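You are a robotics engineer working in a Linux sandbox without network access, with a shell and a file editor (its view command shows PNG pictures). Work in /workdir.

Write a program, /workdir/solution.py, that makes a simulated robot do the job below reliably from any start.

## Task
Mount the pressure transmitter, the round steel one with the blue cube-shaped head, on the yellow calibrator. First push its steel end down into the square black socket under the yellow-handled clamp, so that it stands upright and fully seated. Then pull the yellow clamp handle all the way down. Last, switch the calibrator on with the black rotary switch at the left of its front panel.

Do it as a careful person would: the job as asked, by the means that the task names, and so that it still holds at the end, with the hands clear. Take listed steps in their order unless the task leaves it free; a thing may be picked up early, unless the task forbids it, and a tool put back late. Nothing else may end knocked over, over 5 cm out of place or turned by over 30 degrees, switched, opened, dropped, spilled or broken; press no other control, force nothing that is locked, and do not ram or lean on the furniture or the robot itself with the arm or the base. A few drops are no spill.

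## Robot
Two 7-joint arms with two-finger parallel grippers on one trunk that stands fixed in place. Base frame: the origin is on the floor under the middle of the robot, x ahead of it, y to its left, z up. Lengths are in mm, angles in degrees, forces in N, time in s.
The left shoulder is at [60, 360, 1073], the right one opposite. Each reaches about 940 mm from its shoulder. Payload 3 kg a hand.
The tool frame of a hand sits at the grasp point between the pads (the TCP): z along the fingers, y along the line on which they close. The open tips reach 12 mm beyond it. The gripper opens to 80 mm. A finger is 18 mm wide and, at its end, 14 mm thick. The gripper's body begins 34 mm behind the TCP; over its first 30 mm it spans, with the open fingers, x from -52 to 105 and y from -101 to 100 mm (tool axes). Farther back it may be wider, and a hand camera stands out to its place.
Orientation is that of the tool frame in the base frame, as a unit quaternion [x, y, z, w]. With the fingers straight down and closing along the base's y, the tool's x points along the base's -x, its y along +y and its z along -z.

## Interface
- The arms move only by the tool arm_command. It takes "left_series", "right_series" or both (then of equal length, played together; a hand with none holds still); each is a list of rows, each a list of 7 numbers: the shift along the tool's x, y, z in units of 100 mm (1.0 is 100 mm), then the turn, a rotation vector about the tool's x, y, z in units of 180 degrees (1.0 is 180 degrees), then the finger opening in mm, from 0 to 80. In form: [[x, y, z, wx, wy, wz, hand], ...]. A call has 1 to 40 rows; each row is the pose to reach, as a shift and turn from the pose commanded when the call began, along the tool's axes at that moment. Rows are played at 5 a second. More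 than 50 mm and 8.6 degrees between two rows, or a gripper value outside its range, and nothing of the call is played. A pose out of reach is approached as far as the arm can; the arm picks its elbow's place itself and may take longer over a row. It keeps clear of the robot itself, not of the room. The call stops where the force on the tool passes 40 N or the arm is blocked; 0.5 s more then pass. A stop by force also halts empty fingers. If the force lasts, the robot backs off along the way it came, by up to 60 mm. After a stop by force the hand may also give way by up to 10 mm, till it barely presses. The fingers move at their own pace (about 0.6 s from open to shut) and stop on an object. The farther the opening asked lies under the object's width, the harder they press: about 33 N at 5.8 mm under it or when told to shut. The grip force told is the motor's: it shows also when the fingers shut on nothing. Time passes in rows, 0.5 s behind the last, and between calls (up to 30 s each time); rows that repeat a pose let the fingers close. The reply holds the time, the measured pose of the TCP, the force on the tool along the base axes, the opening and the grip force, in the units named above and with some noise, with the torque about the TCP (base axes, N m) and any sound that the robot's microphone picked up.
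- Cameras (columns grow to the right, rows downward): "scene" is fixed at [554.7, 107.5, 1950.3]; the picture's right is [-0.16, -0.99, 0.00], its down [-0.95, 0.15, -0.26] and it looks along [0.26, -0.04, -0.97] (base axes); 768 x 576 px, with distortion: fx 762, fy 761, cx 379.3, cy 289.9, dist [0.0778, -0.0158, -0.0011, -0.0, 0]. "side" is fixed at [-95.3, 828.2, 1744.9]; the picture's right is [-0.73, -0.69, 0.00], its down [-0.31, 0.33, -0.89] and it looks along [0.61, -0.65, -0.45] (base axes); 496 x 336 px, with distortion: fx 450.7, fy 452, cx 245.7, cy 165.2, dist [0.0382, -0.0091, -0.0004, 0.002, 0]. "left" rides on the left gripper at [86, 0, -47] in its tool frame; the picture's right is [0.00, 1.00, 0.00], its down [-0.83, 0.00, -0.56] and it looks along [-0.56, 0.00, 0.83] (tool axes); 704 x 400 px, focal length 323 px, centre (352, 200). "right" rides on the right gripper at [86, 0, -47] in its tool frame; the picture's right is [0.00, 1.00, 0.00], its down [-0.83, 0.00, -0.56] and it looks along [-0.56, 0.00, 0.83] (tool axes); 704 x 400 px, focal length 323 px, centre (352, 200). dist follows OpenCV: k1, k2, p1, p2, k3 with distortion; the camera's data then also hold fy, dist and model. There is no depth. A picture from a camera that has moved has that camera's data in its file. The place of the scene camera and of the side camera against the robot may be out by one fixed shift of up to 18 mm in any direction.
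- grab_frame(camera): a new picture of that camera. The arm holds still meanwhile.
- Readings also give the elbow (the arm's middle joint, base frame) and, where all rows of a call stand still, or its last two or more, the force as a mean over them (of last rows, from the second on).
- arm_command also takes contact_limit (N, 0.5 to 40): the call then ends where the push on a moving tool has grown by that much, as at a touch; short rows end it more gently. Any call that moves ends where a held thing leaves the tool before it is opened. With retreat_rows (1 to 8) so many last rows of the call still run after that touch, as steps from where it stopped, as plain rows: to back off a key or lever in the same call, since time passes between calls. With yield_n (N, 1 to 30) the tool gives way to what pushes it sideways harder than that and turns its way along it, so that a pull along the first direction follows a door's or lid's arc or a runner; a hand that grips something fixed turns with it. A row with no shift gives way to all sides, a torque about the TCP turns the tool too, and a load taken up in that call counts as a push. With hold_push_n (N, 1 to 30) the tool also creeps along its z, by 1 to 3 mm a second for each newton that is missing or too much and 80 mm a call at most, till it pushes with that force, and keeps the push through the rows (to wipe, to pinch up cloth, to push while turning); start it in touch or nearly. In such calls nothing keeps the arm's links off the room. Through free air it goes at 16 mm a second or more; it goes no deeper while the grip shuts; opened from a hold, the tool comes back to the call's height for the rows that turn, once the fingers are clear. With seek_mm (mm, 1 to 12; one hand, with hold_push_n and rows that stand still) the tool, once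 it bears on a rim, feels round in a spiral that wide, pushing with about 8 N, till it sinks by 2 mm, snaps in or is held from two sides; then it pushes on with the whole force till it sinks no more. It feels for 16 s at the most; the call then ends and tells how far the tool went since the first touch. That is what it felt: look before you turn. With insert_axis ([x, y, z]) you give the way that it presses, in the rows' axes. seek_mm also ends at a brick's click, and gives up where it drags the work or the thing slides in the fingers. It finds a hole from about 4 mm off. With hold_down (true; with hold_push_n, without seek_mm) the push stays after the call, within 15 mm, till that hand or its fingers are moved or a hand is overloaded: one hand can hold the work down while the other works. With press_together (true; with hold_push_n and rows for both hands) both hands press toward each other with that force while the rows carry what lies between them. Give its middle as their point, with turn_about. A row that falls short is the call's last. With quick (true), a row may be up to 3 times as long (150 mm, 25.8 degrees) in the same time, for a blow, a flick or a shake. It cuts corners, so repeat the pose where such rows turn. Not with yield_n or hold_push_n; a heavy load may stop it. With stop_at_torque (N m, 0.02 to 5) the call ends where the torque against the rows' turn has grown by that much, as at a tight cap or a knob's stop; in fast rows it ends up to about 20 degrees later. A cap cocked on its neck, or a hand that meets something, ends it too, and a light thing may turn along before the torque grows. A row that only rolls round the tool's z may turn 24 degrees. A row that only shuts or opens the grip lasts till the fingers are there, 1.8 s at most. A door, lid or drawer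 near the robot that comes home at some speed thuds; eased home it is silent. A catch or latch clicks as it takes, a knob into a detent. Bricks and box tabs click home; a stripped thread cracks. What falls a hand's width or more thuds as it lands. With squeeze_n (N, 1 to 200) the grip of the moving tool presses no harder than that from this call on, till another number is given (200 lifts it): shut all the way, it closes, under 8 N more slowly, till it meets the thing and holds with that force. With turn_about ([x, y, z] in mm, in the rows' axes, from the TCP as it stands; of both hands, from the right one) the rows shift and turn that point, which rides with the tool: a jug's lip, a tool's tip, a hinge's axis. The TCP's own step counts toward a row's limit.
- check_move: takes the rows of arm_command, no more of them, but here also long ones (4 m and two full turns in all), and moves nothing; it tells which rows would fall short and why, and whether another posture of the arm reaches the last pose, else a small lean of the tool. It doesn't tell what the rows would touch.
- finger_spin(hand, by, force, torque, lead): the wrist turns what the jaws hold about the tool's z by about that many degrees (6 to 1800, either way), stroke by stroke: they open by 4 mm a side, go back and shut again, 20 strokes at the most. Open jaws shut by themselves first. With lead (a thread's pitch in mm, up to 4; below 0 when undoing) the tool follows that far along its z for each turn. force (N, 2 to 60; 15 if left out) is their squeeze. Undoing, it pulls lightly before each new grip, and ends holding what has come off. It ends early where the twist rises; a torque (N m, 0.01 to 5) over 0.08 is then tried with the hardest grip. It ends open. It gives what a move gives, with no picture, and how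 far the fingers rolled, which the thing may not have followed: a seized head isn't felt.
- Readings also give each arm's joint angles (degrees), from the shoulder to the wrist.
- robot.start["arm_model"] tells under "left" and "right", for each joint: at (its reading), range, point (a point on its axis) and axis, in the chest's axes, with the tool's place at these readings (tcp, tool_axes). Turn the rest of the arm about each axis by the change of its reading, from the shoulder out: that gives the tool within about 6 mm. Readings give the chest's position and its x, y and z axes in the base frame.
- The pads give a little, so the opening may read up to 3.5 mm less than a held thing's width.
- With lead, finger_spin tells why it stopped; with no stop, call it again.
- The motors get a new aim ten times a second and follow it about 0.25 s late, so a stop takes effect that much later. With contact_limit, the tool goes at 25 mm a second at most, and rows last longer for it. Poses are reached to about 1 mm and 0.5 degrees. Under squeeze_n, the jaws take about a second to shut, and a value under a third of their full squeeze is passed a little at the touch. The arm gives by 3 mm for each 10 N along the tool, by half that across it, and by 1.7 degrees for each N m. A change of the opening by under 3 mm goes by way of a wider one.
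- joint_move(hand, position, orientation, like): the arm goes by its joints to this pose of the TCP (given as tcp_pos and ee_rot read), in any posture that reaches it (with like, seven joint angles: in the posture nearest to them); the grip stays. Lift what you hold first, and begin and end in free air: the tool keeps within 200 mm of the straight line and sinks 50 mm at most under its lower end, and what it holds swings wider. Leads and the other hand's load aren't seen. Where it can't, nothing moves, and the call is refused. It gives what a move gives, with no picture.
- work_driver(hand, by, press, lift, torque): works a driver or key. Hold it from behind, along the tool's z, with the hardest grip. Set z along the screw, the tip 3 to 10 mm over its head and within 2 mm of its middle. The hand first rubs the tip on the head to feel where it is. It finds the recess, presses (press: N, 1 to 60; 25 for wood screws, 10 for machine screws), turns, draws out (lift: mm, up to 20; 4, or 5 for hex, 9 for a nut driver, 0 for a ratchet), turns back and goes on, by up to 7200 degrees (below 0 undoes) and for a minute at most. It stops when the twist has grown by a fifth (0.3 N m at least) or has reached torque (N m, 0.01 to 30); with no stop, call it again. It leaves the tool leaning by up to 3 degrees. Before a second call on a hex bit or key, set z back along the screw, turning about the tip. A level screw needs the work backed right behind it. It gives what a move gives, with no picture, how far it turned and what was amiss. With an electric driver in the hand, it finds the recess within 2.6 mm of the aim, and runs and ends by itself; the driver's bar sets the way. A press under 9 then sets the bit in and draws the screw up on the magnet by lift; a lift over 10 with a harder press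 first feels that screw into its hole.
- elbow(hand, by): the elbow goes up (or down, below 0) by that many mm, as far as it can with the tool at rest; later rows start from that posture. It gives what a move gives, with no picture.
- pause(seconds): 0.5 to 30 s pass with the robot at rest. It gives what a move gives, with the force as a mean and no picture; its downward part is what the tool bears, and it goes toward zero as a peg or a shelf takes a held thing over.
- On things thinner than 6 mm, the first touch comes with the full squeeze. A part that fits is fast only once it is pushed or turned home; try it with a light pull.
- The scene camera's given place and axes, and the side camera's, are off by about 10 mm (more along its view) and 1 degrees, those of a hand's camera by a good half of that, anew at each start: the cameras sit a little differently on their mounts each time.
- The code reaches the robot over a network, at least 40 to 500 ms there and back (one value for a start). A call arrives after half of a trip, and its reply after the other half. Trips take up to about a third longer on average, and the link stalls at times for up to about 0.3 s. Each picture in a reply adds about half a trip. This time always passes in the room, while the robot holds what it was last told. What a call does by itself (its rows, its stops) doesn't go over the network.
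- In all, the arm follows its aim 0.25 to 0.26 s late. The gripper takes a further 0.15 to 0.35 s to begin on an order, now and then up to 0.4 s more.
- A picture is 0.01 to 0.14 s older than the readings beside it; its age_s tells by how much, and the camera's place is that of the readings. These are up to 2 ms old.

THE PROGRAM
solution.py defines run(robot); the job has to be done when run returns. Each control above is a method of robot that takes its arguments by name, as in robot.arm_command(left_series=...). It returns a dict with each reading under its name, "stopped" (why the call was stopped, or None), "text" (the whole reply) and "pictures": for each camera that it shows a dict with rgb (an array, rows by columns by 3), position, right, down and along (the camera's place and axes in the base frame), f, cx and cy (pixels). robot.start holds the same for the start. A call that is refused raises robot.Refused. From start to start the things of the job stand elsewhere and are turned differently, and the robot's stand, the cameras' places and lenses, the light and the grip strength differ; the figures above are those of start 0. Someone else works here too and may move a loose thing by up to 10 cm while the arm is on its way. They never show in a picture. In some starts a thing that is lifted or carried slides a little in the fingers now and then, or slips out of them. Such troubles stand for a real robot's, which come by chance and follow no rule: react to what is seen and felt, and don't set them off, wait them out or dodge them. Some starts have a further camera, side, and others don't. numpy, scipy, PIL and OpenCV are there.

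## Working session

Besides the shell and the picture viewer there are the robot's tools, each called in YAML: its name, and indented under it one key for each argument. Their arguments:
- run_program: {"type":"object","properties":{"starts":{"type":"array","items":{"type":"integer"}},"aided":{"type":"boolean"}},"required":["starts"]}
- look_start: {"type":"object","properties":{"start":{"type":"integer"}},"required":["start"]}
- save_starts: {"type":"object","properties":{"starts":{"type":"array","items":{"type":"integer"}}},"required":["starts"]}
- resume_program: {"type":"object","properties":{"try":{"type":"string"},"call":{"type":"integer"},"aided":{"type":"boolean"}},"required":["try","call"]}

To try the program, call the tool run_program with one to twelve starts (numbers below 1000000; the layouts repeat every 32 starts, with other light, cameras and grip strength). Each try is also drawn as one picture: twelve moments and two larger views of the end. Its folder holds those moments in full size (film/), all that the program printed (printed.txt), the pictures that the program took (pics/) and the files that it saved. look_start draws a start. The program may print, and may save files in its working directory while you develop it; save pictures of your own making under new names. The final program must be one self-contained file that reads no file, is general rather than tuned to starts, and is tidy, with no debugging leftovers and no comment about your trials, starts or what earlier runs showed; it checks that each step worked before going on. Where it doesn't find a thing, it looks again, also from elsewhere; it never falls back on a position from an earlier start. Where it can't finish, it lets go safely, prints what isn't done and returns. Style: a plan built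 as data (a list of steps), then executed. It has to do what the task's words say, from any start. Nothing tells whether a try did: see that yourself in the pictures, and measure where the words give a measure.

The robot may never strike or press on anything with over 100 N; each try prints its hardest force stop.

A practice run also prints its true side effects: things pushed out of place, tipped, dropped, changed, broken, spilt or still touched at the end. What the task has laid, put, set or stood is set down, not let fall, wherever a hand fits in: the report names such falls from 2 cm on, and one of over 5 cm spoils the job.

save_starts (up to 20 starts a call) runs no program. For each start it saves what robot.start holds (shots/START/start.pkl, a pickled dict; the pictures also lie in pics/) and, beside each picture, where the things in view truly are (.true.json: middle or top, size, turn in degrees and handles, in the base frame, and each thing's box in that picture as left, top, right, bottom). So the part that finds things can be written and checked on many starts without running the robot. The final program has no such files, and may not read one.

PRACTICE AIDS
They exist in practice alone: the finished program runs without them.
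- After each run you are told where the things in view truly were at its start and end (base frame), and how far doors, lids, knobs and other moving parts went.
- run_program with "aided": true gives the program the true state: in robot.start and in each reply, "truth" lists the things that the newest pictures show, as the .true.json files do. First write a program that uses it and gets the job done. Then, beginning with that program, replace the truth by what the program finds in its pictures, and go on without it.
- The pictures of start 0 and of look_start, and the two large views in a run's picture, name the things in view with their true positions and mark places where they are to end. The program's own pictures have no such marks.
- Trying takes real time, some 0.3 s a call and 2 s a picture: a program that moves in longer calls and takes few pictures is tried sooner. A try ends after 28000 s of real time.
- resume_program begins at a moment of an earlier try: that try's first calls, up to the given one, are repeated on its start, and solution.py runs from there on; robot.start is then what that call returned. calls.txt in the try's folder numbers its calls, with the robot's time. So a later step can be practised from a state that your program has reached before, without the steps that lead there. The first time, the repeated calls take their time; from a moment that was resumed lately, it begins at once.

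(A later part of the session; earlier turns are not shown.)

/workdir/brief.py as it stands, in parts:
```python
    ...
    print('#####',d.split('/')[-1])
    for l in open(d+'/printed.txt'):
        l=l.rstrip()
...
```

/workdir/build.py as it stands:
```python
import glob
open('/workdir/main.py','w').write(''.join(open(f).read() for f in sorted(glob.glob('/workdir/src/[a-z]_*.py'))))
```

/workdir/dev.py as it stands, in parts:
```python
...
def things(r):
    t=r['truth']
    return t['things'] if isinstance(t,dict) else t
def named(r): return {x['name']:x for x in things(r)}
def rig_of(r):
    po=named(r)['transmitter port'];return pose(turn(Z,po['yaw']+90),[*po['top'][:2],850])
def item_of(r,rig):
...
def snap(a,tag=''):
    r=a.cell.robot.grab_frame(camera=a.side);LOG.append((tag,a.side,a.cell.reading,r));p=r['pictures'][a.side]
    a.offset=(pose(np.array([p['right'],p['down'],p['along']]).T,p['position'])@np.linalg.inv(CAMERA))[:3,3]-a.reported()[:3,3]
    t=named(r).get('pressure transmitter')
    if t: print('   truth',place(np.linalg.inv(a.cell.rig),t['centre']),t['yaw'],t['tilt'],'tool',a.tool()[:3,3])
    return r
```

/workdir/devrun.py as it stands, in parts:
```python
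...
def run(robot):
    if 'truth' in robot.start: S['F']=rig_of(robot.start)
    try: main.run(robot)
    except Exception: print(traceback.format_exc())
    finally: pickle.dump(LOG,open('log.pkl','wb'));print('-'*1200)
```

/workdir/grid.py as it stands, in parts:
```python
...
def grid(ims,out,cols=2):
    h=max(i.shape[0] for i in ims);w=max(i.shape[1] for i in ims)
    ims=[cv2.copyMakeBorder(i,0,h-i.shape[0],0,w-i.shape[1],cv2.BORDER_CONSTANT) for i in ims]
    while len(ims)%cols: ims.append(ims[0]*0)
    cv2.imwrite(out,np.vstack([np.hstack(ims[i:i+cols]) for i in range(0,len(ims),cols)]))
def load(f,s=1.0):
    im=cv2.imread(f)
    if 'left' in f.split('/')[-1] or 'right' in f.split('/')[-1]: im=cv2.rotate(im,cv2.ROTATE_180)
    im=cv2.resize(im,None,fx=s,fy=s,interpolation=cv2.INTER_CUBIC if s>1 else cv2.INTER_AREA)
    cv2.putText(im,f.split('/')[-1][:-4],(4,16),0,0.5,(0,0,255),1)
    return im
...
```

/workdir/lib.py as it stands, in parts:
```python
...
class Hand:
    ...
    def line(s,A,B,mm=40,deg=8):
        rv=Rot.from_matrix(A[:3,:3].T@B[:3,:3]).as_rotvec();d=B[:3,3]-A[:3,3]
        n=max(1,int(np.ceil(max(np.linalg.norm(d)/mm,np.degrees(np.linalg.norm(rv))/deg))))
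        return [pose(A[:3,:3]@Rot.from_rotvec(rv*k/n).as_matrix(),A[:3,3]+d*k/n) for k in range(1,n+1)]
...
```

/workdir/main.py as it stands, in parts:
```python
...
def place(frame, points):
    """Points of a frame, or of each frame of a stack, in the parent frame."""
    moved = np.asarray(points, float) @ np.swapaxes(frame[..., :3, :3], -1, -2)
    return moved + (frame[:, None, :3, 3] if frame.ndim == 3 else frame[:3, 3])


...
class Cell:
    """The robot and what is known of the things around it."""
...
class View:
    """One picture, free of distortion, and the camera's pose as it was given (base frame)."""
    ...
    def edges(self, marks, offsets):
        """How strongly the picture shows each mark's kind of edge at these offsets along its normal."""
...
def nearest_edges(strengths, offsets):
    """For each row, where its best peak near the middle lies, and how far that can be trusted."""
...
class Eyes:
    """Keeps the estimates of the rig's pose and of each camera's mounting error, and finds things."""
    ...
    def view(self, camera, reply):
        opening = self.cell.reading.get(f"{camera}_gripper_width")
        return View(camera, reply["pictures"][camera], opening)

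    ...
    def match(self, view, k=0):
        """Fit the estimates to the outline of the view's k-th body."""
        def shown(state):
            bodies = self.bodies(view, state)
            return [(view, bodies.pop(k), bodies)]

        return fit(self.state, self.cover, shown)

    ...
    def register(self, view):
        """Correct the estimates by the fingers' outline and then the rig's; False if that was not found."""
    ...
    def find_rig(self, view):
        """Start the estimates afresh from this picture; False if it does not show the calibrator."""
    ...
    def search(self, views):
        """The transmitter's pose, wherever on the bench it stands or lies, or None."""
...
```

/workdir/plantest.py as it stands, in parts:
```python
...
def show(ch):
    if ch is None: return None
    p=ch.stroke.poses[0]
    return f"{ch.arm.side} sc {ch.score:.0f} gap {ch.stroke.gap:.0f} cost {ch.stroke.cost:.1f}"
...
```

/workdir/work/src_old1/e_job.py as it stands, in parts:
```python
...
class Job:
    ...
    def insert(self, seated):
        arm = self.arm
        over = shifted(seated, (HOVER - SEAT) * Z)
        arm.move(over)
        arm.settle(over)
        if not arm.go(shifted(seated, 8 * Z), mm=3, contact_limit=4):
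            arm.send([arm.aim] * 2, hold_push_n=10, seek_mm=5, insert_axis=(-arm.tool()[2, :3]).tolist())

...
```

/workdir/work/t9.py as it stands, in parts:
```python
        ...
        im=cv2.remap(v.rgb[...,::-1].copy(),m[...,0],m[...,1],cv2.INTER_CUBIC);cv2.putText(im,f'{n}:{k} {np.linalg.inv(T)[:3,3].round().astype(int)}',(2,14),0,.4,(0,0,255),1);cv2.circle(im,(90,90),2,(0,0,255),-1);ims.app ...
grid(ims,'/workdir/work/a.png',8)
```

```bash
cd /workdir; sed -i "s/print('-'\*1200)/print('-'*2450)/" devrun.py; cat > show.py <<'E'
import sys,glob,re
# show.py RUN[:start] ... : the mounting part of the logs, briefly
full='-a' in sys.argv
for a in sys.argv[1:]:
  if a[0]=='-': continue
  n,_,st=a.partition(':')
  for d in sorted(glob.glob(f'/workdir/runs/{n}_start{st or "*"}')):
    print('#####',d.split('/')[-1])
    for l in open(d+'/printed.txt'):
        l=re.sub(r' M \[[^]]*\]| q \[[^]]*\]|np.float64|the force on the tool changed by as much.*| \[\]$','',l.rstrip());l=re.sub(r' +',' ',l).replace('[ ','[')
        if 'choose pull_clamp' in l and not full: break
        if 'register True' in l or l.startswith('---') or ('-b' in sys.argv and re.match(r'[lr] ',l) and 'stopped' not in l and 'heard' not in l): continue
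        print(l[:330])
E
python show.py 015:105 015:106 015:109 015:112
```

```text
##### 015_start105
 [3] search NONE | true centre [-198.8 8.1 48.8] tilt 0 yaw -125
 [5] search NONE | true centre [-199.2 8.8 48.9] tilt 0 yaw -125
 [8] search [-199.6 8.4 0.5] tilt 0.1 yaw -125 | true centre [-199.2 8.4 48.6] tilt 0 yaw -125 ERR [-0.3 0.1 -0.1]
 [8] clutter [[-169, 194, -121, 290, 70], [-161, 338, -113, 426, 120], [-113, -254, -81, -222, 90], [-89, -406, -65, -366, 110], [103, -430, 199, -406, 130]]
 choose plan_transfer ('left', (33.9), 12.9, 1.6)
l grip<begin t 38.4 p [-170.7 50.6 141.6] F [0.4 0.1 0. ] w 60.0 0.1
 [9] register False left rig err [-0.1 0.4 -0.6] 0.08
 [9] follow [-200.1 7.6 1.5] tilt 0.0 yaw -126 | true centre [-199.3 8.4 48.6] tilt 0 yaw -125 ERR [-0.9 -0.7 0.9]
l pick_up<mount t 41.1 p [-186.4 25.7 111.3] F [-0.8 -0.5 -0.4] w 60.0 0.1
 [10] register False left rig err [-0.1 0.4 -0.5] 0.08
 [10] follow [-200.1 7.4 1.3] tilt 0.0 yaw -126 | true centre [-199.3 8.3 48.5] tilt 0 yaw -125 ERR [-0.9 -0.9 0.8]
l pick_up<mount t 43.6 p [-199.4 6.9 85.9] F [-0.1 -0.3 0.6] w 60.0 0.0
l grip<pick_up t 45.6 p [-199.6 7.1 86. ] F [0.6 0.2 -0.9] w 30.0 23.1
l deliver<mount t 47.0 p [-200.2 7.7 125.7] F [0.4 -0.2 -1.9] w 30.0 23.3
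 [11] register False left rig err [-0.1 0.4 -0.5] 0.08
 [11] held [-199.7 9.1 42.4] tilt 0.5 yaw -125 | true centre [-200. 9.1 88.5] tilt 0 yaw -125 ERR [0.2 -0.4 1.9]
l deliver<mount t 49.6 p [-104.3 3. 125.7] F [-0.3 -1.7 0.5] w 0.0 18.4 ['stopped in row 10 (left hand): the held thing left the tool; the commanded pose is now the measured one']
seat the transmitter in the socket: the left hand was stopped: stopped in row 10 (left hand): the held thing left the tool; the commanded pose is now the measured one
l grip<let_go t 51.6 p [-102.6 5. 125.6] F [0.2 -0.5 0.4] w 63.8 0.0
l retreat<let_go t 56.0 p [-98.5 9.1 216.1] F [-0. -0.1 -0.3] w 63.8 0.0
 [12] search [-147.5 -18.5 20.9] tilt 93.5 yaw 5 | true centre [-143.5 -61.7 20.5] tilt 90 yaw -85 ERR [0.1 -4.5 -2.6]
l grip<begin t 62.2 p [-286.1 19.4 344. ] F [-0.2 0.2 0.1] w 80.2 0.0
 [14] search [-147. -14.7 21.3] tilt 91.6 yaw 5 | true centre [-143.7 -61.8 20.7] tilt 90 yaw -85 ERR [0.9 -0.7 -0.7]
 [14] clutter [[-169, 194, -121, 290, 70], [-161, 338, -113, 410, 120], [-113, -254, -81, -214, 90], [-97, -414, -65, -366, 102], [103, -430, 199, -406, 130]]
 choose plan_transfer ('left', (2.5), 11.0, 29.1)
l grip<begin t 79.4 p [-139. -98.5 100.5] F [-0.6 0.6 0.3] w 60.0 0.1
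 [15] follow [-147.9 -13.9 19.1] tilt 89.0 yaw 5 | true centre [-143.4 -61.9 20.1] tilt 90 yaw -85 ERR [-0.5 0.2 -0.2]
l pick_up<mount t 82.0 p [-140.5 -95.7 61.5] F [0.1 -1.1 -0.1] w 60.0 0.0
 [16] follow [-147.6 -13.7 19.5] tilt 89.1 yaw 5 | true centre [-143.4 -62. 19.9] tilt 90 yaw -85 ERR [-0.2 0.4 0.3]
l pick_up<mount t 84.3 p [-140.3 -95.1 26.8] F [0.1 0.1 0.5] w 60.0 0.1
l grip<pick_up t 86.1 p [-140.4 -94.5 26.9] F [-0.4 -1.1 0.5] w 30.0 23.0
l deliver<mount t 88.2 p [-139.5 -95.8 125.1] F [0.3 -1.1 -2.1] w 30.0 22.7
 [17] held [-146.8 -15.3 120.7] tilt 91.0 yaw 5 | true centre [-141.9 -63.3 117.8] tilt 90 yaw -85 ERR [-0.7 0.2 2.1]
l deliver<mount t 92.2 p [-6.5 -0.9 121.9] F [0.1 -0.3 -1.5] w 30.0 22.6
 [18] held [0.5 -0.4 40.2] tilt 0.7 yaw 90 | true centre [0.5 -0.1 87.9] tilt 2 yaw 0 ERR [-0.5 -0.3 0.3]
l deliver<mount t 93.4 p [-6.3 -0.3 119.7] F [-0.4 0.1 -2.2] w 30.0 23.1
 [19] held [0.3 -0.4 38.7] tilt 0.4 yaw 90 | true centre [0.7 -0.1 87. ] tilt 1 yaw 0 ERR [-0.7 -0.2 -0.3]
l lower<deliver t 95.8 p [-5.4 0.4 101.7] F [0.4 -0.8 -2.2] w 30.0 23.2
l lower<deliver t 98.1 p [-5.5 0.2 93.3] F [1.3 0.4 0.2] w 30.0 22.5 ["stopped in row 9 (left hand): 
 [20] held [1.5 0.2 12.5] tilt 0.5 yaw 90 | true centre [1.5 0.6 59.9] tilt 1 yaw 0 ERR [-0.4 -0.3 0.6]
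l grip<release t 100.0 p [-5.2 0.3 93.3] F [-0.2 -0.9 -0.2] w 59.7 0.1
l release<deliver t 101.8 p [-81.7 -0.8 92.7] F [0.7 0. -0.2] w 59.7 0.1
 [21] follow [3. 0.5 12. ] tilt 0.0 yaw 90 | true centre [2.2 -0.1 59.9] tilt 0 yaw 0 ERR [0.8 0.6 0.1]
##### 015_start106
 [3] search NONE | true centre [-104.9 100.7 48.4] tilt 0 yaw 106
 [5] search [-104.6 101. 0. ] tilt 0.0 yaw 105 | true centre [-105.3 100.8 48.3] tilt 0 yaw 106 ERR [0.7 0.2 -0.3]
 [5] clutter [[-169, 186, -105, 298, 80], [-161, 338, -113, 442, 130], [-153, -126, -121, -102, 80], [-153, -94, -121, -70, 100], [-137, -278, -97, -214, 90]]
 choose plan_transfer ('left', (28.9), 15.9, 7.4)
l grip<begin t 33.6 p [-158.4 85.8 135.7] F [-0.4 -0.3 0.4] w 60.1 0.0
 [6] follow [-103.7 102.2 0.2] tilt 0.0 yaw 106 | true centre [-105.4 100.8 48. ] tilt 0 yaw 106 ERR [1.6 1.3 0.2]
l pick_up<mount t 37.1 p [-128.1 95.1 107.5] F [0.3 1. 0.1] w 60.1 0.1
 [7] follow [-104. 101.9 0.8] tilt 0.0 yaw 106 | true centre [-105.5 101. 47.9] tilt 0 yaw 106 ERR [1.5 0.9 0.9]
l pick_up<mount t 40.0 p [-103.6 102.2 83.9] F [0.8 0.1 0.4] w 60.1 0.1
l grip<pick_up t 42.0 p [-103.7 102.4 84. ] F [-0.3 0.8 -0.3] w 34.6 36.8
l deliver<mount t 43.5 p [-104.4 102. 125.7] F [0.4 -0.1 -2. ] w 34.6 36.7
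 [8] held [-105.3 99.9 43.4] tilt 0.2 yaw 106 | true centre [-105.4 99.7 89.9] tilt 0 yaw 105 ERR [0.2 0.1 1.5]
l deliver<mount t 46.5 p [-34.9 35.2 123.9] F [1.1 -0.2 -0.6] w 0.0 29.2 ['stopped in row 8 (left hand): the held thing left the tool; the commanded pose is now the measured one']
seat the transmitter in the socket: the left hand was stopped: stopped in row 8 (left hand): the held thing left the tool; the commanded pose is now the measured one
l grip<let_go t 48.6 p [-35.9 34.9 124.2] F [-0.2 -0.8 -0.3] w 63.8 0.0
l retreat<let_go t 53.2 p [-36.8 36.3 215.7] F [0.1 -1.1 0.4] w 63.8 0.1
 [9] search [-171. -37.5 20. ] tilt 92.9 yaw 27 | true centre [-77.1 77. 47.9] tilt 0 yaw 99 ERR [-71.8 -157. -30.4]
l grip<begin t 63.2 p [-309.7 0.4 343. ] F [0.2 0.6 -0.6] w 79.8 0.0
 [11] search NONE | true centre [-77.3 77. 48. ] tilt 0 yaw 99
 [14] search [-77.2 76.6 0.6] tilt 0.0 yaw 99 | true centre [-77.3 76.9 48.1] tilt 0 yaw 99 ERR [0.1 -0.2 0.5]
 [14] clutter [[-169, 194, -121, 298, 80], [-161, 338, -113, 442, 130], [-153, -94, -121, -70, 90], [-137, -262, -105, -206, 100], [111, -430, 199, -406, 130]]
 choose plan_transfer ('left', (31.0), 12.9, 4.3)
l grip<begin t 87.5 p [-72.2 126.6 142.3] F [0.4 0.1 0.1] w 59.5 0.0
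 [15] follow [-77.8 74.5 -0.1] tilt 0.0 yaw 100 | true centre [-77.1 76.8 47.5] tilt 0 yaw 99 ERR [-0.7 -2.2 0.5]
l pick_up<mount t 90.8 p [-74.3 98.5 110.8] F [0.9 0.9 -0.2] w 59.5 0.0
 [16] follow [-77.8 74.8 0.3] tilt 0.0 yaw 99 | true centre [-77.2 76.7 47.5] tilt 0 yaw 99 ERR [-0.6 -1.9 0.8]
l pick_up<mount t 93.6 p [-77.7 74.3 83.7] F [0.3 -0.1 -0.4] w 59.5 0.0
l grip<pick_up t 95.6 p [-77.5 74.5 83.7] F [-0.1 -0.3 -0.9] w 29.9 36.8
l deliver<mount t 97.1 p [-77.3 75.5 126.8] F [-0.4 0.1 -2. ] w 29.9 36.7
 [17] held [-76.5 78.7 44.4] tilt 0.7 yaw 83 | true centre [-77. 77.9 90.6] tilt 0 yaw 84 ERR [0.3 0.3 1.7]
l deliver<mount t 101.0 p [0.9 -0.4 122.9] F [-0.4 -0.4 -1.5] w 29.9 36.9
 [18] held [-2.4 -0.6 40.7] tilt 0.4 yaw 180 | true centre [-2.1 -1.4 86.7] tilt 0 yaw 180 ERR [0. 0.9 1.9]
l deliver<mount t 102.8 p [3. -1. 121.4] F [-0.4 -0.3 -1.6] w 29.9 36.3
l settle<deliver t 104.1 p [2.6 -0.4 121.8] F [0.2 -1.1 -2.2] w 29.9 36.6
 [19] held [-0.3 -0.6 39.6] tilt 0.2 yaw -180 | true centre [0.1 -0.7 85.8] tilt 0 yaw 180 ERR [-0.5 0.2 1.8]
l lower<deliver t 107.0 p [2.3 0.5 102.9] F [-1. 1.1 -2.5] w 29.9 36.6
l lower<deliver t 109.3 p [1.6 0.5 95.9] F [0.6 0.6 -0.9] w 29.9 36.3 ["stopped in row 8 (left hand): 
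 [20] held [0.1 0.3 13.8] tilt 0.9 yaw 179 | true centre [-0.5 0.1 59.8] tilt 0 yaw 180 ERR [-0.2 0.3 1.9]
l grip<release t 111.8 p [2. 0.6 95.9] F [0.5 -0.5 0. ] w 60.0 0.1
l release<deliver t 113.8 p [-47.4 1.5 150.6] F [-0.1 0.8 -0.6] w 60.0 0.0
 [21] follow [0.3 0.4 12.9] tilt 0.0 yaw 180 | true centre [-0.6 0. 59.8] tilt 0 yaw 180 ERR [1. 0.4 1.2]
##### 015_start109
 [3] search NONE | true centre [73.6 -154.1 50.7] tilt 0 yaw 42
 [5] search NONE | true centre [73.3 -154.3 50.9] tilt 0 yaw 42
 [8] search [73.5 -154.7 0.9] tilt 0.0 yaw 42 | true centre [73.2 -155.1 50.6] tilt 0 yaw 42 ERR [0.2 0.4 -1.6]
 [8] clutter [[-161, 418, -145, 442, 130], [-153, 186, -121, 242, 70]]
 choose plan_transfer None
 choose plan_transfer ('right', (17.5), 6.0, 11.2)
r grip<begin t 40.3 p [62. -171.2 163.6] F [0.4 -0.5 -0.4] w 60.3 0.1
 [9] follow [73.2 -153.6 -0. ] tilt 0.0 yaw 41 | true centre [73.4 -155. 49.2] tilt 0 yaw 42 ERR [-0.2 1.4 -1.2]
r pick_up<mount t 42.9 p [67.8 -160.8 123.6] F [0.1 0.3 0.1] w 60.3 0.0
 [10] follow [73.3 -153.1 -0.5] tilt 0.1 yaw 41 | true centre [73.5 -154.7 48.8] tilt 0 yaw 42 ERR [-0.3 1.5 -1.3]
r pick_up<mount t 45.6 p [73.5 -152.2 89.8] F [0.1 0.7 0.4] w 60.3 0.0
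r grip<pick_up t 47.3 p [73.6 -152.5 90.1] F [-0.4 0.3 0.7] w 29.9 29.1
r deliver<mount t 48.7 p [73.4 -154. 126.2] F [-0.6 0.5 -1.9] w 29.9 29.1
 [11] held [73.1 -155.4 37.6] tilt 1.0 yaw 57 | true centre [74.6 -154.6 84.7] tilt 1 yaw 58 ERR [-1.3 -0. 0.8]
r deliver<mount t 54.3 p [-154.6 99.7 128.8] F [0.4 -0.4 -2.7] w 29.9 28.9
 [12] held [-155.4 99.6 39.9] tilt 0.9 yaw 1 | true centre [-154. 99.8 87.7] tilt 1 yaw -0 ERR [-0.7 0. 0.1]
r deliver<mount t 55.5 p [-155.4 99.5 128.2] F [-0.7 0. -2.1] w 29.9 29.3
 [13] held [-155.7 99.5 39.5] tilt 0.2 yaw 0 | true centre [-155.1 99.7 86.7] tilt 0 yaw -0 ERR [-0.6 -0. 0.7]
r lower<deliver t 58.8 p [-155.8 99.2 96.7] F [0.7 -0. -0.8] w 29.9 28.9
r lower<deliver t 60.9 p [-155.4 99.4 90.1] F [-1.1 0. -1.9] w 29.9 29.4 ["stopped in row 8 (right hand): 
 [14] held [-155.4 99.2 1.3] tilt 0.2 yaw 0 | true centre [-155.1 98.7 48.6] tilt 0 yaw -0 ERR [-0.2 0.6 0.7]
r grip<release t 62.9 p [-156.1 99.9 89.7] F [0.9 0.3 -0.7] w 59.9 0.1
r release<deliver t 64.7 p [-176.5 99.5 162.4] F [-0.4 0.7 -0. ] w 59.9 0.0
 [15] follow [-155.4 99.9 -0. ] tilt 0.0 yaw -0 | true centre [-155.2 99.8 48.7] tilt 0 yaw -0 ERR [-0.2 0.1 -0.7]
 choose plan_transfer ('right', (34.5), 12.9, 0.3)
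 [16] follow [-154.7 99.8 -0. ] tilt 0.0 yaw -0 | true centre [-155.3 99.9 48.8] tilt 0 yaw -0 ERR [0.5 -0.1 -0.8]
r pick_up<mount t 74.2 p [-178.8 99.9 110.6] F [0.3 0.2 -0.5] w 59.9 0.1
 [17] follow [-154.8 99.9 0.2] tilt 0.1 yaw 0 | true centre [-155.3 100. 48.7] tilt 0 yaw -0 ERR [0.5 -0. -0.5]
r pick_up<mount t 76.6 p [-155. 99.2 84.3] F [-0.6 0. 0.2] w 59.9 0.1
r grip<pick_up t 78.3 p [-155.1 99.3 84.4] F [1. 0.1 0.6] w 30.0 28.4
r deliver<mount t 79.7 p [-156.2 98.8 126.1] F [-0.2 -1.4 -1.7] w 30.0 28.8
 [18] held [-156.9 98.8 42.9] tilt 0.2 yaw -0 | true centre [-156.4 99. 90.7] tilt 0 yaw -0 ERR [-0.5 0. 0.2]
r deliver<mount t 83.3 p [-1.4 -1. 123.7] F [0. 0.3 -2.7] w 30.0 28.7
 [19] held [-2.5 -1.1 40.2] tilt 0.2 yaw 0 | true centre [-1.5 -1. 88.1] tilt 0 yaw -0 ERR [-1. 0.1 0.2]
r deliver<mount t 84.5 p [-0.1 -0.9 123.2] F [-0.2 0.1 -1.7] w 30.0 28.9
r settle<deliver t 85.7 p [0.7 -0.2 122.7] F [0. 0.2 -2.3] w 30.0 29.6
 [20] held [0.4 -0.4 39.4] tilt 0.1 yaw -0 | true centre [0.4 -0.1 87.2] tilt 0 yaw -0 ERR [-0. -0.2 0.3]
r lower<deliver t 88.1 p [2. 0.4 102.2] F [-0.1 -0.3 -1.7] w 30.0 29.0
r lower<deliver t 90.1 p [1.6 0.6 96.7] F [-0.3 0.3 -0. ] w 30.0 29.5 ["stopped in row 7 (right hand): 
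 [21] held [0.9 0.6 13.5] tilt 0.3 yaw 0 | true centre [1.7 1. 61.1] tilt 0 yaw -0 ERR [-1. -0.3 0.5]
r grip<release t 92.2 p [1.5 0.6 96.7] F [-0.1 0.3 0.7] w 59.7 0.1
r release<deliver t 93.9 p [-49. 0.7 153.4] F [-0.5 0.4 0.7] w 59.7 0.0
 [22] follow [1.8 0.8 12.7] tilt 0.0 yaw -0 | true centre [1.6 0.9 61.1] tilt 0 yaw -0 ERR [0.2 -0. -0.4]
##### 015_start112
 [3] search [-86.7 -75.9 -0. ] tilt 0.0 yaw -4 | true centre [-87.8 -76.6 48.7] tilt 0 yaw -6 ERR [1.1 0.7 -0.8]
 [5] search [-86.8 -76.8 0.2] tilt 0.0 yaw -5 | true centre [-88. -76.7 48.8] tilt 0 yaw -6 ERR [1.1 -0.1 -0.5]
 [5] clutter [[-169, 194, -113, 274, 78], [-153, -206, -113, -150, 80], [-137, -358, -97, -286, 130], [95, -430, 199, -406, 90]]
 choose plan_transfer ('left', (25.7), 18.0, 10.3)
l grip<begin t 30.6 p [-141.3 -38.4 120.6] F [0.8 -0.1 -0.3] w 59.9 0.1
 [6] follow [-86. -77.5 1. ] tilt 0.0 yaw -3 | true centre [-87.8 -76.7 48.2] tilt 0 yaw -6 ERR [1.8 -0.9 0.8]
l pick_up<mount t 33.8 p [-111.8 -59.4 101.7] F [0.5 -0.4 -0.4] w 59.9 0.0
 [7] follow [-86.8 -76.8 1.5] tilt 0.1 yaw -4 | true centre [-87.9 -76.5 48.1] tilt 0 yaw -6 ERR [1.1 -0.4 1.4]
l pick_up<mount t 36.7 p [-87. -76.3 85.5] F [-0.3 -0.3 -0. ] w 59.9 0.1
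l grip<pick_up t 38.8 p [-86.9 -76.4 85.8] F [0.4 0.3 0.4] w 42.0 23.4
l deliver<mount t 41.1 p [-86.6 -77.3 125.5] F [-0.7 0. -0.4] w 0.1 18.8 ['stopped in row 4 (left hand): the held thing left the tool; the commanded pose is now the measured one']
seat the transmitter in the socket: the left hand was stopped: stopped in row 4 (left hand): the held thing left the tool; the commanded pose is now the measured one
l grip<let_go t 43.2 p [-86.6 -77.3 125.6] F [1.3 0.5 -0.9] w 64.1 0.2
l retreat<let_go t 47.8 p [-86.5 -77.1 215.7] F [-0.2 0.1 -0. ] w 64.1 0.0
 [8] search [-122.7 -109.3 20.4] tilt 93.2 yaw -15 | true centre [-124. -149.3 19.1] tilt 90 yaw 85 ERR [-11.3 -6.2 -1.4]
l grip<begin t 53.4 p [-272.8 40.9 296.2] F [0.7 -0.1 -0.4] w 80.1 0.1
 [10] search NONE | true centre [-124.2 -149.3 19.3] tilt 90 yaw 85
 [13] search NONE | true centre [-124.2 -149.2 19.4] tilt 90 yaw 85
 [16] search NONE | true centre [-124.2 -149.3 19.5] tilt 90 yaw 85
 [19] search NONE | true centre [-124.3 -149.1 19.3] tilt 90 yaw 85
 [22] search NONE | true centre [-123.9 -149.2 19.5] tilt 90 yaw 85
 [25] search NONE | true centre [-124. -149. 19.5] tilt 90 yaw 85
seat the transmitter in the socket: no picture shows the transmitter
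Traceback (most recent call last):
 File "/workdir/main.py", line 1505, in carry_out
 step.act(job)
 ~~~~~~~~^^^^^
 File "/workdir/main.py", line 1331, in mount
 self.survey()
 ~~~~~~~~~~~^^
 File "/workdir/main.py", line 1317, in survey
 raise Trouble("no picture shows the transmitter")
main.Trouble: no picture shows the transmitter

During handling of the above exception, another exception occurred:

Traceback (most recent call last):
 File "/workdir/devrun.py", line 51, in run
 try: main.run(robot)
 ~~~~~~~~^^^^^^^
 File "/workdir/main.py", line 1517, in run
 if not carry_out(job, step):
 ~~~~~~~~~^^^^^^^^^^^
 File "/workdir/main.py", line 1510, in carry_out
 job.let_go()
 ~~~~~~~~~~^^
 File "/workdir/main.py", line 1484, in let_go
 arm.retreat()
 ~~~~~~~~~~~^^
 File "/workdir/main.py", line 513, in retreat
 gaps = np.minimum([clearance(path, shape, boxes) for path in paths], 40)
ValueError: setting an array element with a sequence. The requested array has an inhomogeneous shape after 1 dimensions. The detected shape was (7,) + inhomogeneous part.
```

```bash
cd /workdir; cat > work/data.py <<'E'
import sys;sys.path.insert(0,'/workdir')
import glob,pickle,re,cv2
from dev import *
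from grid import grid
def logs(pat='01[0-9]',start='*'):
    for d in sorted(glob.glob(f'/workdir/runs/{pat}_start{start}/log.pkl')):
        L=pickle.load(open(d,'rb'));n=int(re.search(r'start(\d+)',d)[1])
        F=next((rig_of(e[3]) for e in L if 'truth' in e[3] and 'transmitter port' in named(e[3])),None)
        yield d.split('/')[-2],n,L,F
def vw(e):
    tag,side,prev,r=e[:4];w=prev.get(side+'_gripper_width');v=View(side,r['pictures'][side],None if w is None else float(w));v.rgb=r['pictures'][side]['rgb'];v.tag=tag;return v
def draw(v,items,s=2,flip=True):
    im=cv2.resize(v.rgb[...,::-1],None,fx=s,fy=s,interpolation=cv2.INTER_CUBIC)
    off=np.arange(-4,4.1,.5)
    for m in items:
        if not len(m.pixels): continue
        miss,tr=nearest_edges(v.edges(m,off),off)
        for p,n,mi,t,b in zip(m.pixels,m.normals,miss,tr,m.blur):
            c=(0,0,255) if t<.3 else (0,255,0) if abs(mi)<1.5*b else (255,0,255)
            q=((p+.5)*s-.5)*16;cv2.circle(im,tuple(q.astype(int)),22,c,-1,cv2.LINE_AA,4)
            if t>=.3: cv2.line(im,tuple(q.astype(int)),tuple((q+n*mi*s*16).astype(int)),c,1,cv2.LINE_AA,4)
    return cv2.rotate(im,cv2.ROTATE_180) if flip and v.fingers else im
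class Fake:
    def __init__(s,start): s.start=start
def replay(L,upto):
    """Eyes after registering the log's views up to this one."""
    import bench
    st=dict(bench.load(0)[0]);c=Cell(Fake(st));e=Eyes(c);views=[]
    for k,en in enumerate(L[:upto+1]):
        v=vw(en);views.append(v);c.lever_angle=en[4]['lever']
        if c.rig is None: e.find_rig(v)
        else: e.register(v)
    return e,views
E
cat > work/pic.py <<'E'
from data import *
# pic.py RUN:START:k,k,k ...
ims=[]
for a in sys.argv[2:]:
    run,st,ks=a.split(':');name,n,L,F=next(logs(run,st))
    for k in map(int,ks.split(',')):
        e=L[k];im=e[3]['pictures'][e[1]]['rgb'][...,::-1].copy()
        im=cv2.rotate(im,cv2.ROTATE_180) if e[1] in('left','right') else cv2.resize(im,None,fx=400/im.shape[0],fy=400/im.shape[0],interpolation=cv2.INTER_AREA)
        cv2.putText(im,f'{n}:{k} {e[0]}',(2,14),0,.5,(0,0,255),1);ims.append(im)
grid(ims,'/workdir/work/a.png',int(sys.argv[1]))
E
cat grid.py; python work/pic.py 2 015:112:6,7,8,9,10,12
```

```text
import cv2,glob,numpy as np,sys
def grid(ims,out,cols=2):
    h=max(i.shape[0] for i in ims);w=max(i.shape[1] for i in ims)
    ims=[cv2.copyMakeBorder(i,0,h-i.shape[0],0,w-i.shape[1],cv2.BORDER_CONSTANT) for i in ims]
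    while len(ims)%cols: ims.append(ims[0]*0)
    cv2.imwrite(out,np.vstack([np.hstack(ims[i:i+cols]) for i in range(0,len(ims),cols)]))
def load(f,s=1.0):
    im=cv2.imread(f)
    if 'left' in f.split('/')[-1] or 'right' in f.split('/')[-1]: im=cv2.rotate(im,cv2.ROTATE_180)
    im=cv2.resize(im,None,fx=s,fy=s,interpolation=cv2.INTER_CUBIC if s>1 else cv2.INTER_AREA)
    cv2.putText(im,f.split('/')[-1][:-4],(4,16),0,0.5,(0,0,255),1)
    return im
if __name__=='__main__':
    out,cols,s=sys.argv[1],int(sys.argv[2]),float(sys.argv[3])
    grid([load(f,s) for f in sys.argv[4:]],out,cols)
```

View /workdir/work/a.png

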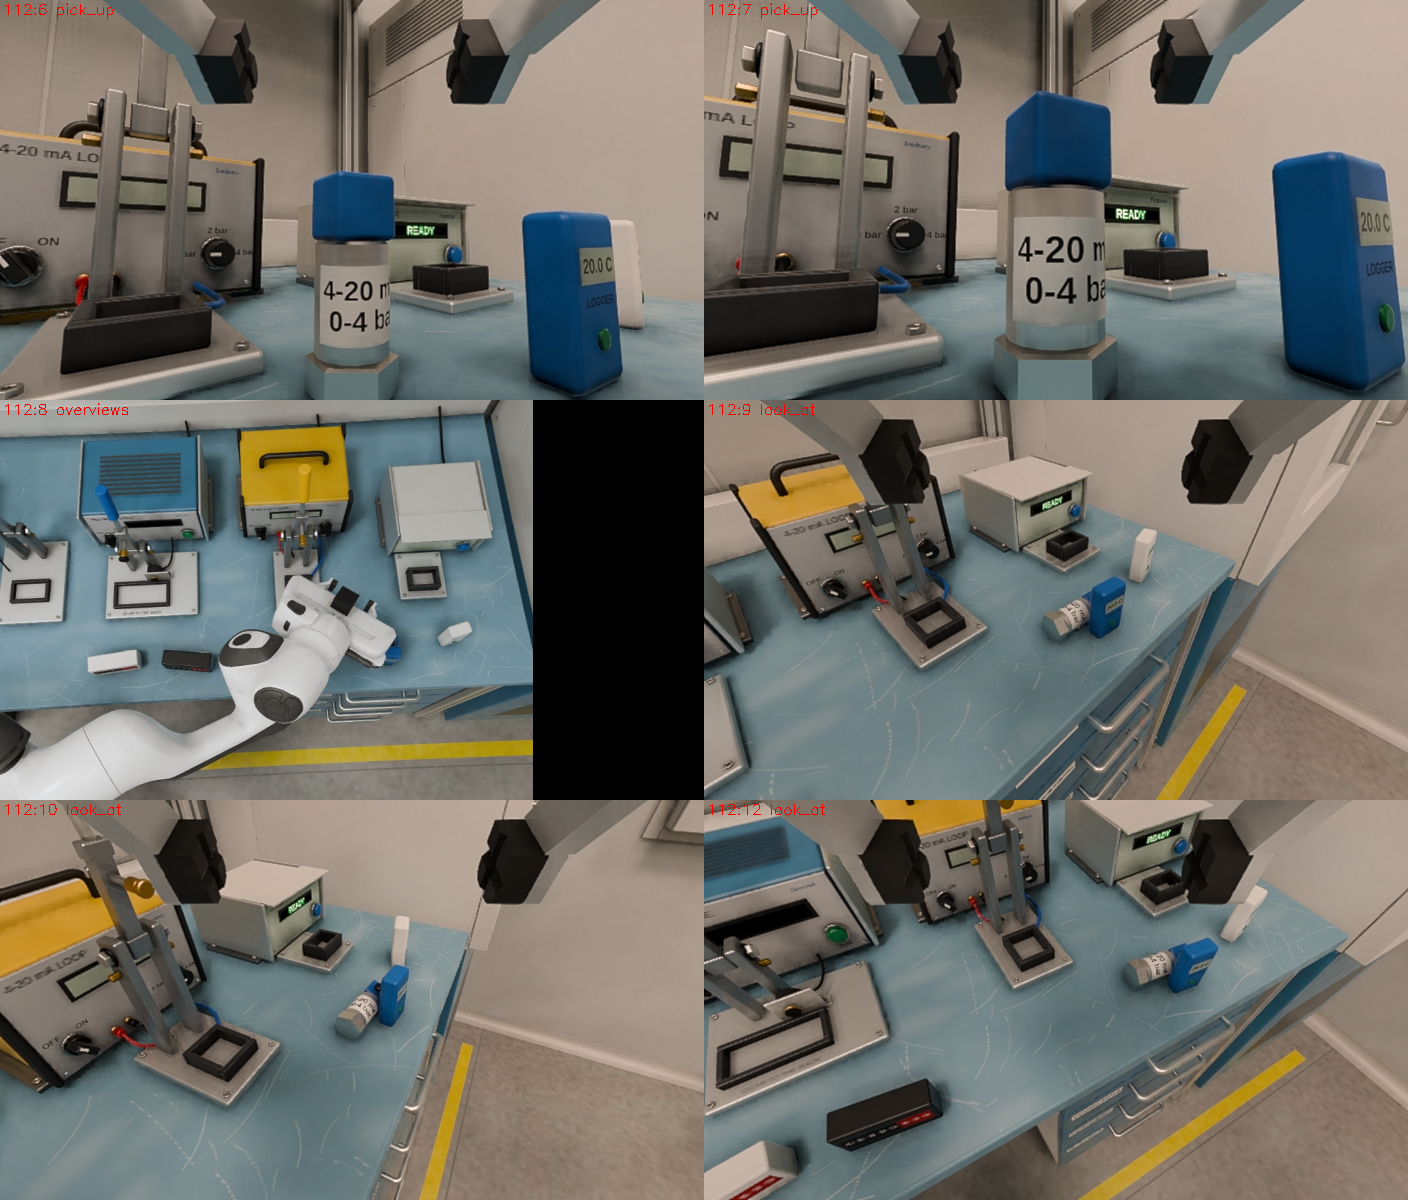

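```bash
cd /workdir; cat > work/moved.py <<'E'
from data import *
for name,n,L,F in logs(sys.argv[1]):
    seen={};out=[]
    for k,e in enumerate(L):
        if 'truth' not in e[3]: continue
        for t in things(e[3]):
            if t['name'] in('data logger','meter register','pressure transmitter'):
                c=place(np.linalg.inv(F),t['centre']);old=seen.setdefault(t['name'],[])
                if t['name']=='pressure transmitter':
                    if old and np.linalg.norm(c-old[-1])>5 and not any(x[0] in('check_load',) for x in L[:k+1]): out.append(f'T {old[-1]}->{c} at {k} {e[0]}')
                    old.append(c)
                elif c[2]<200 and not any(np.linalg.norm(c-o)<4 for o in old): old.append(c)
    print(name,*out,{k[:5]:[o[:2].round().astype(int).tolist() for o in v] for k,v in seen.items() if k[0]!='p'})
E
python work/moved.py '01[45]'; python work/pic.py 2 015:105:4,5 015:106:10,11 015:109:4,5
```

```text
014_start100 {'data ': [[-140, -157], [-120, -297]], 'meter': [[-144, 240], [-139, 390]]}
014_start101 {'data ': [[-140, -178], [-120, -318]], 'meter': [[-143, 240], [-138, 390]]}
014_start102 {'meter': [[-144, 240], [-139, 390]], 'data ': [[-180, -240], [-159, -380]]}
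014_start103 {'meter': [[-144, 240], [-139, 390]], 'data ': [[-140, -154], [-120, -294]]}
015_start104 {'data ': [[-140, -68], [-120, -208]], 'meter': [[-143, 240], [-138, 390]]}
015_start105 {'meter': [[-144, 240], [-139, 390]], 'data ': [[-101, -240], [-81, -380]]}
015_start106 {'data ': [[-140, -91], [-120, -231]], 'meter': [[-144, 240], [-139, 390]]}
015_start107 {'data ': [[-140, -275], [-120, -415]], 'meter': [[-143, 240], [-138, 390]]}
015_start108 {'data ': [[-140, -76], [-120, -216]], 'meter': [[-143, 240], [-138, 390]]}
015_start109 {'data ': [[-140, -280], [-120, -420]], 'meter': [[-143, 240], [-138, 390]]}
015_start110 {'data ': [[-140, -81], [-120, -221]], 'meter': [[-144, 240], [-139, 390]]}
015_start111 {'meter': [[-144, 240], [-139, 390]], 'data ': [[-141, -315], [-120, -454]]}
015_start112 T [-87.7 -76.4  48. ]->[-123.7 -149.2   19. ] at 8 overviews {'meter': [[-144, 240], [-139, 390]], 'data ': [[-140, -170], [-120, -310], [-160, -167]]}
015_start113 {'meter': [[-144, 240], [-139, 390]], 'data ': [[-207, -240], [-187, -380]]}
015_start114 {'meter': [[-143, 240], [-139, 390]], 'data ': [[-140, -173], [-120, -313]]}
015_start115 {'meter': [[-144, 240], [-139, 390]], 'data ': [[-141, -179], [-120, -319]]}
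```

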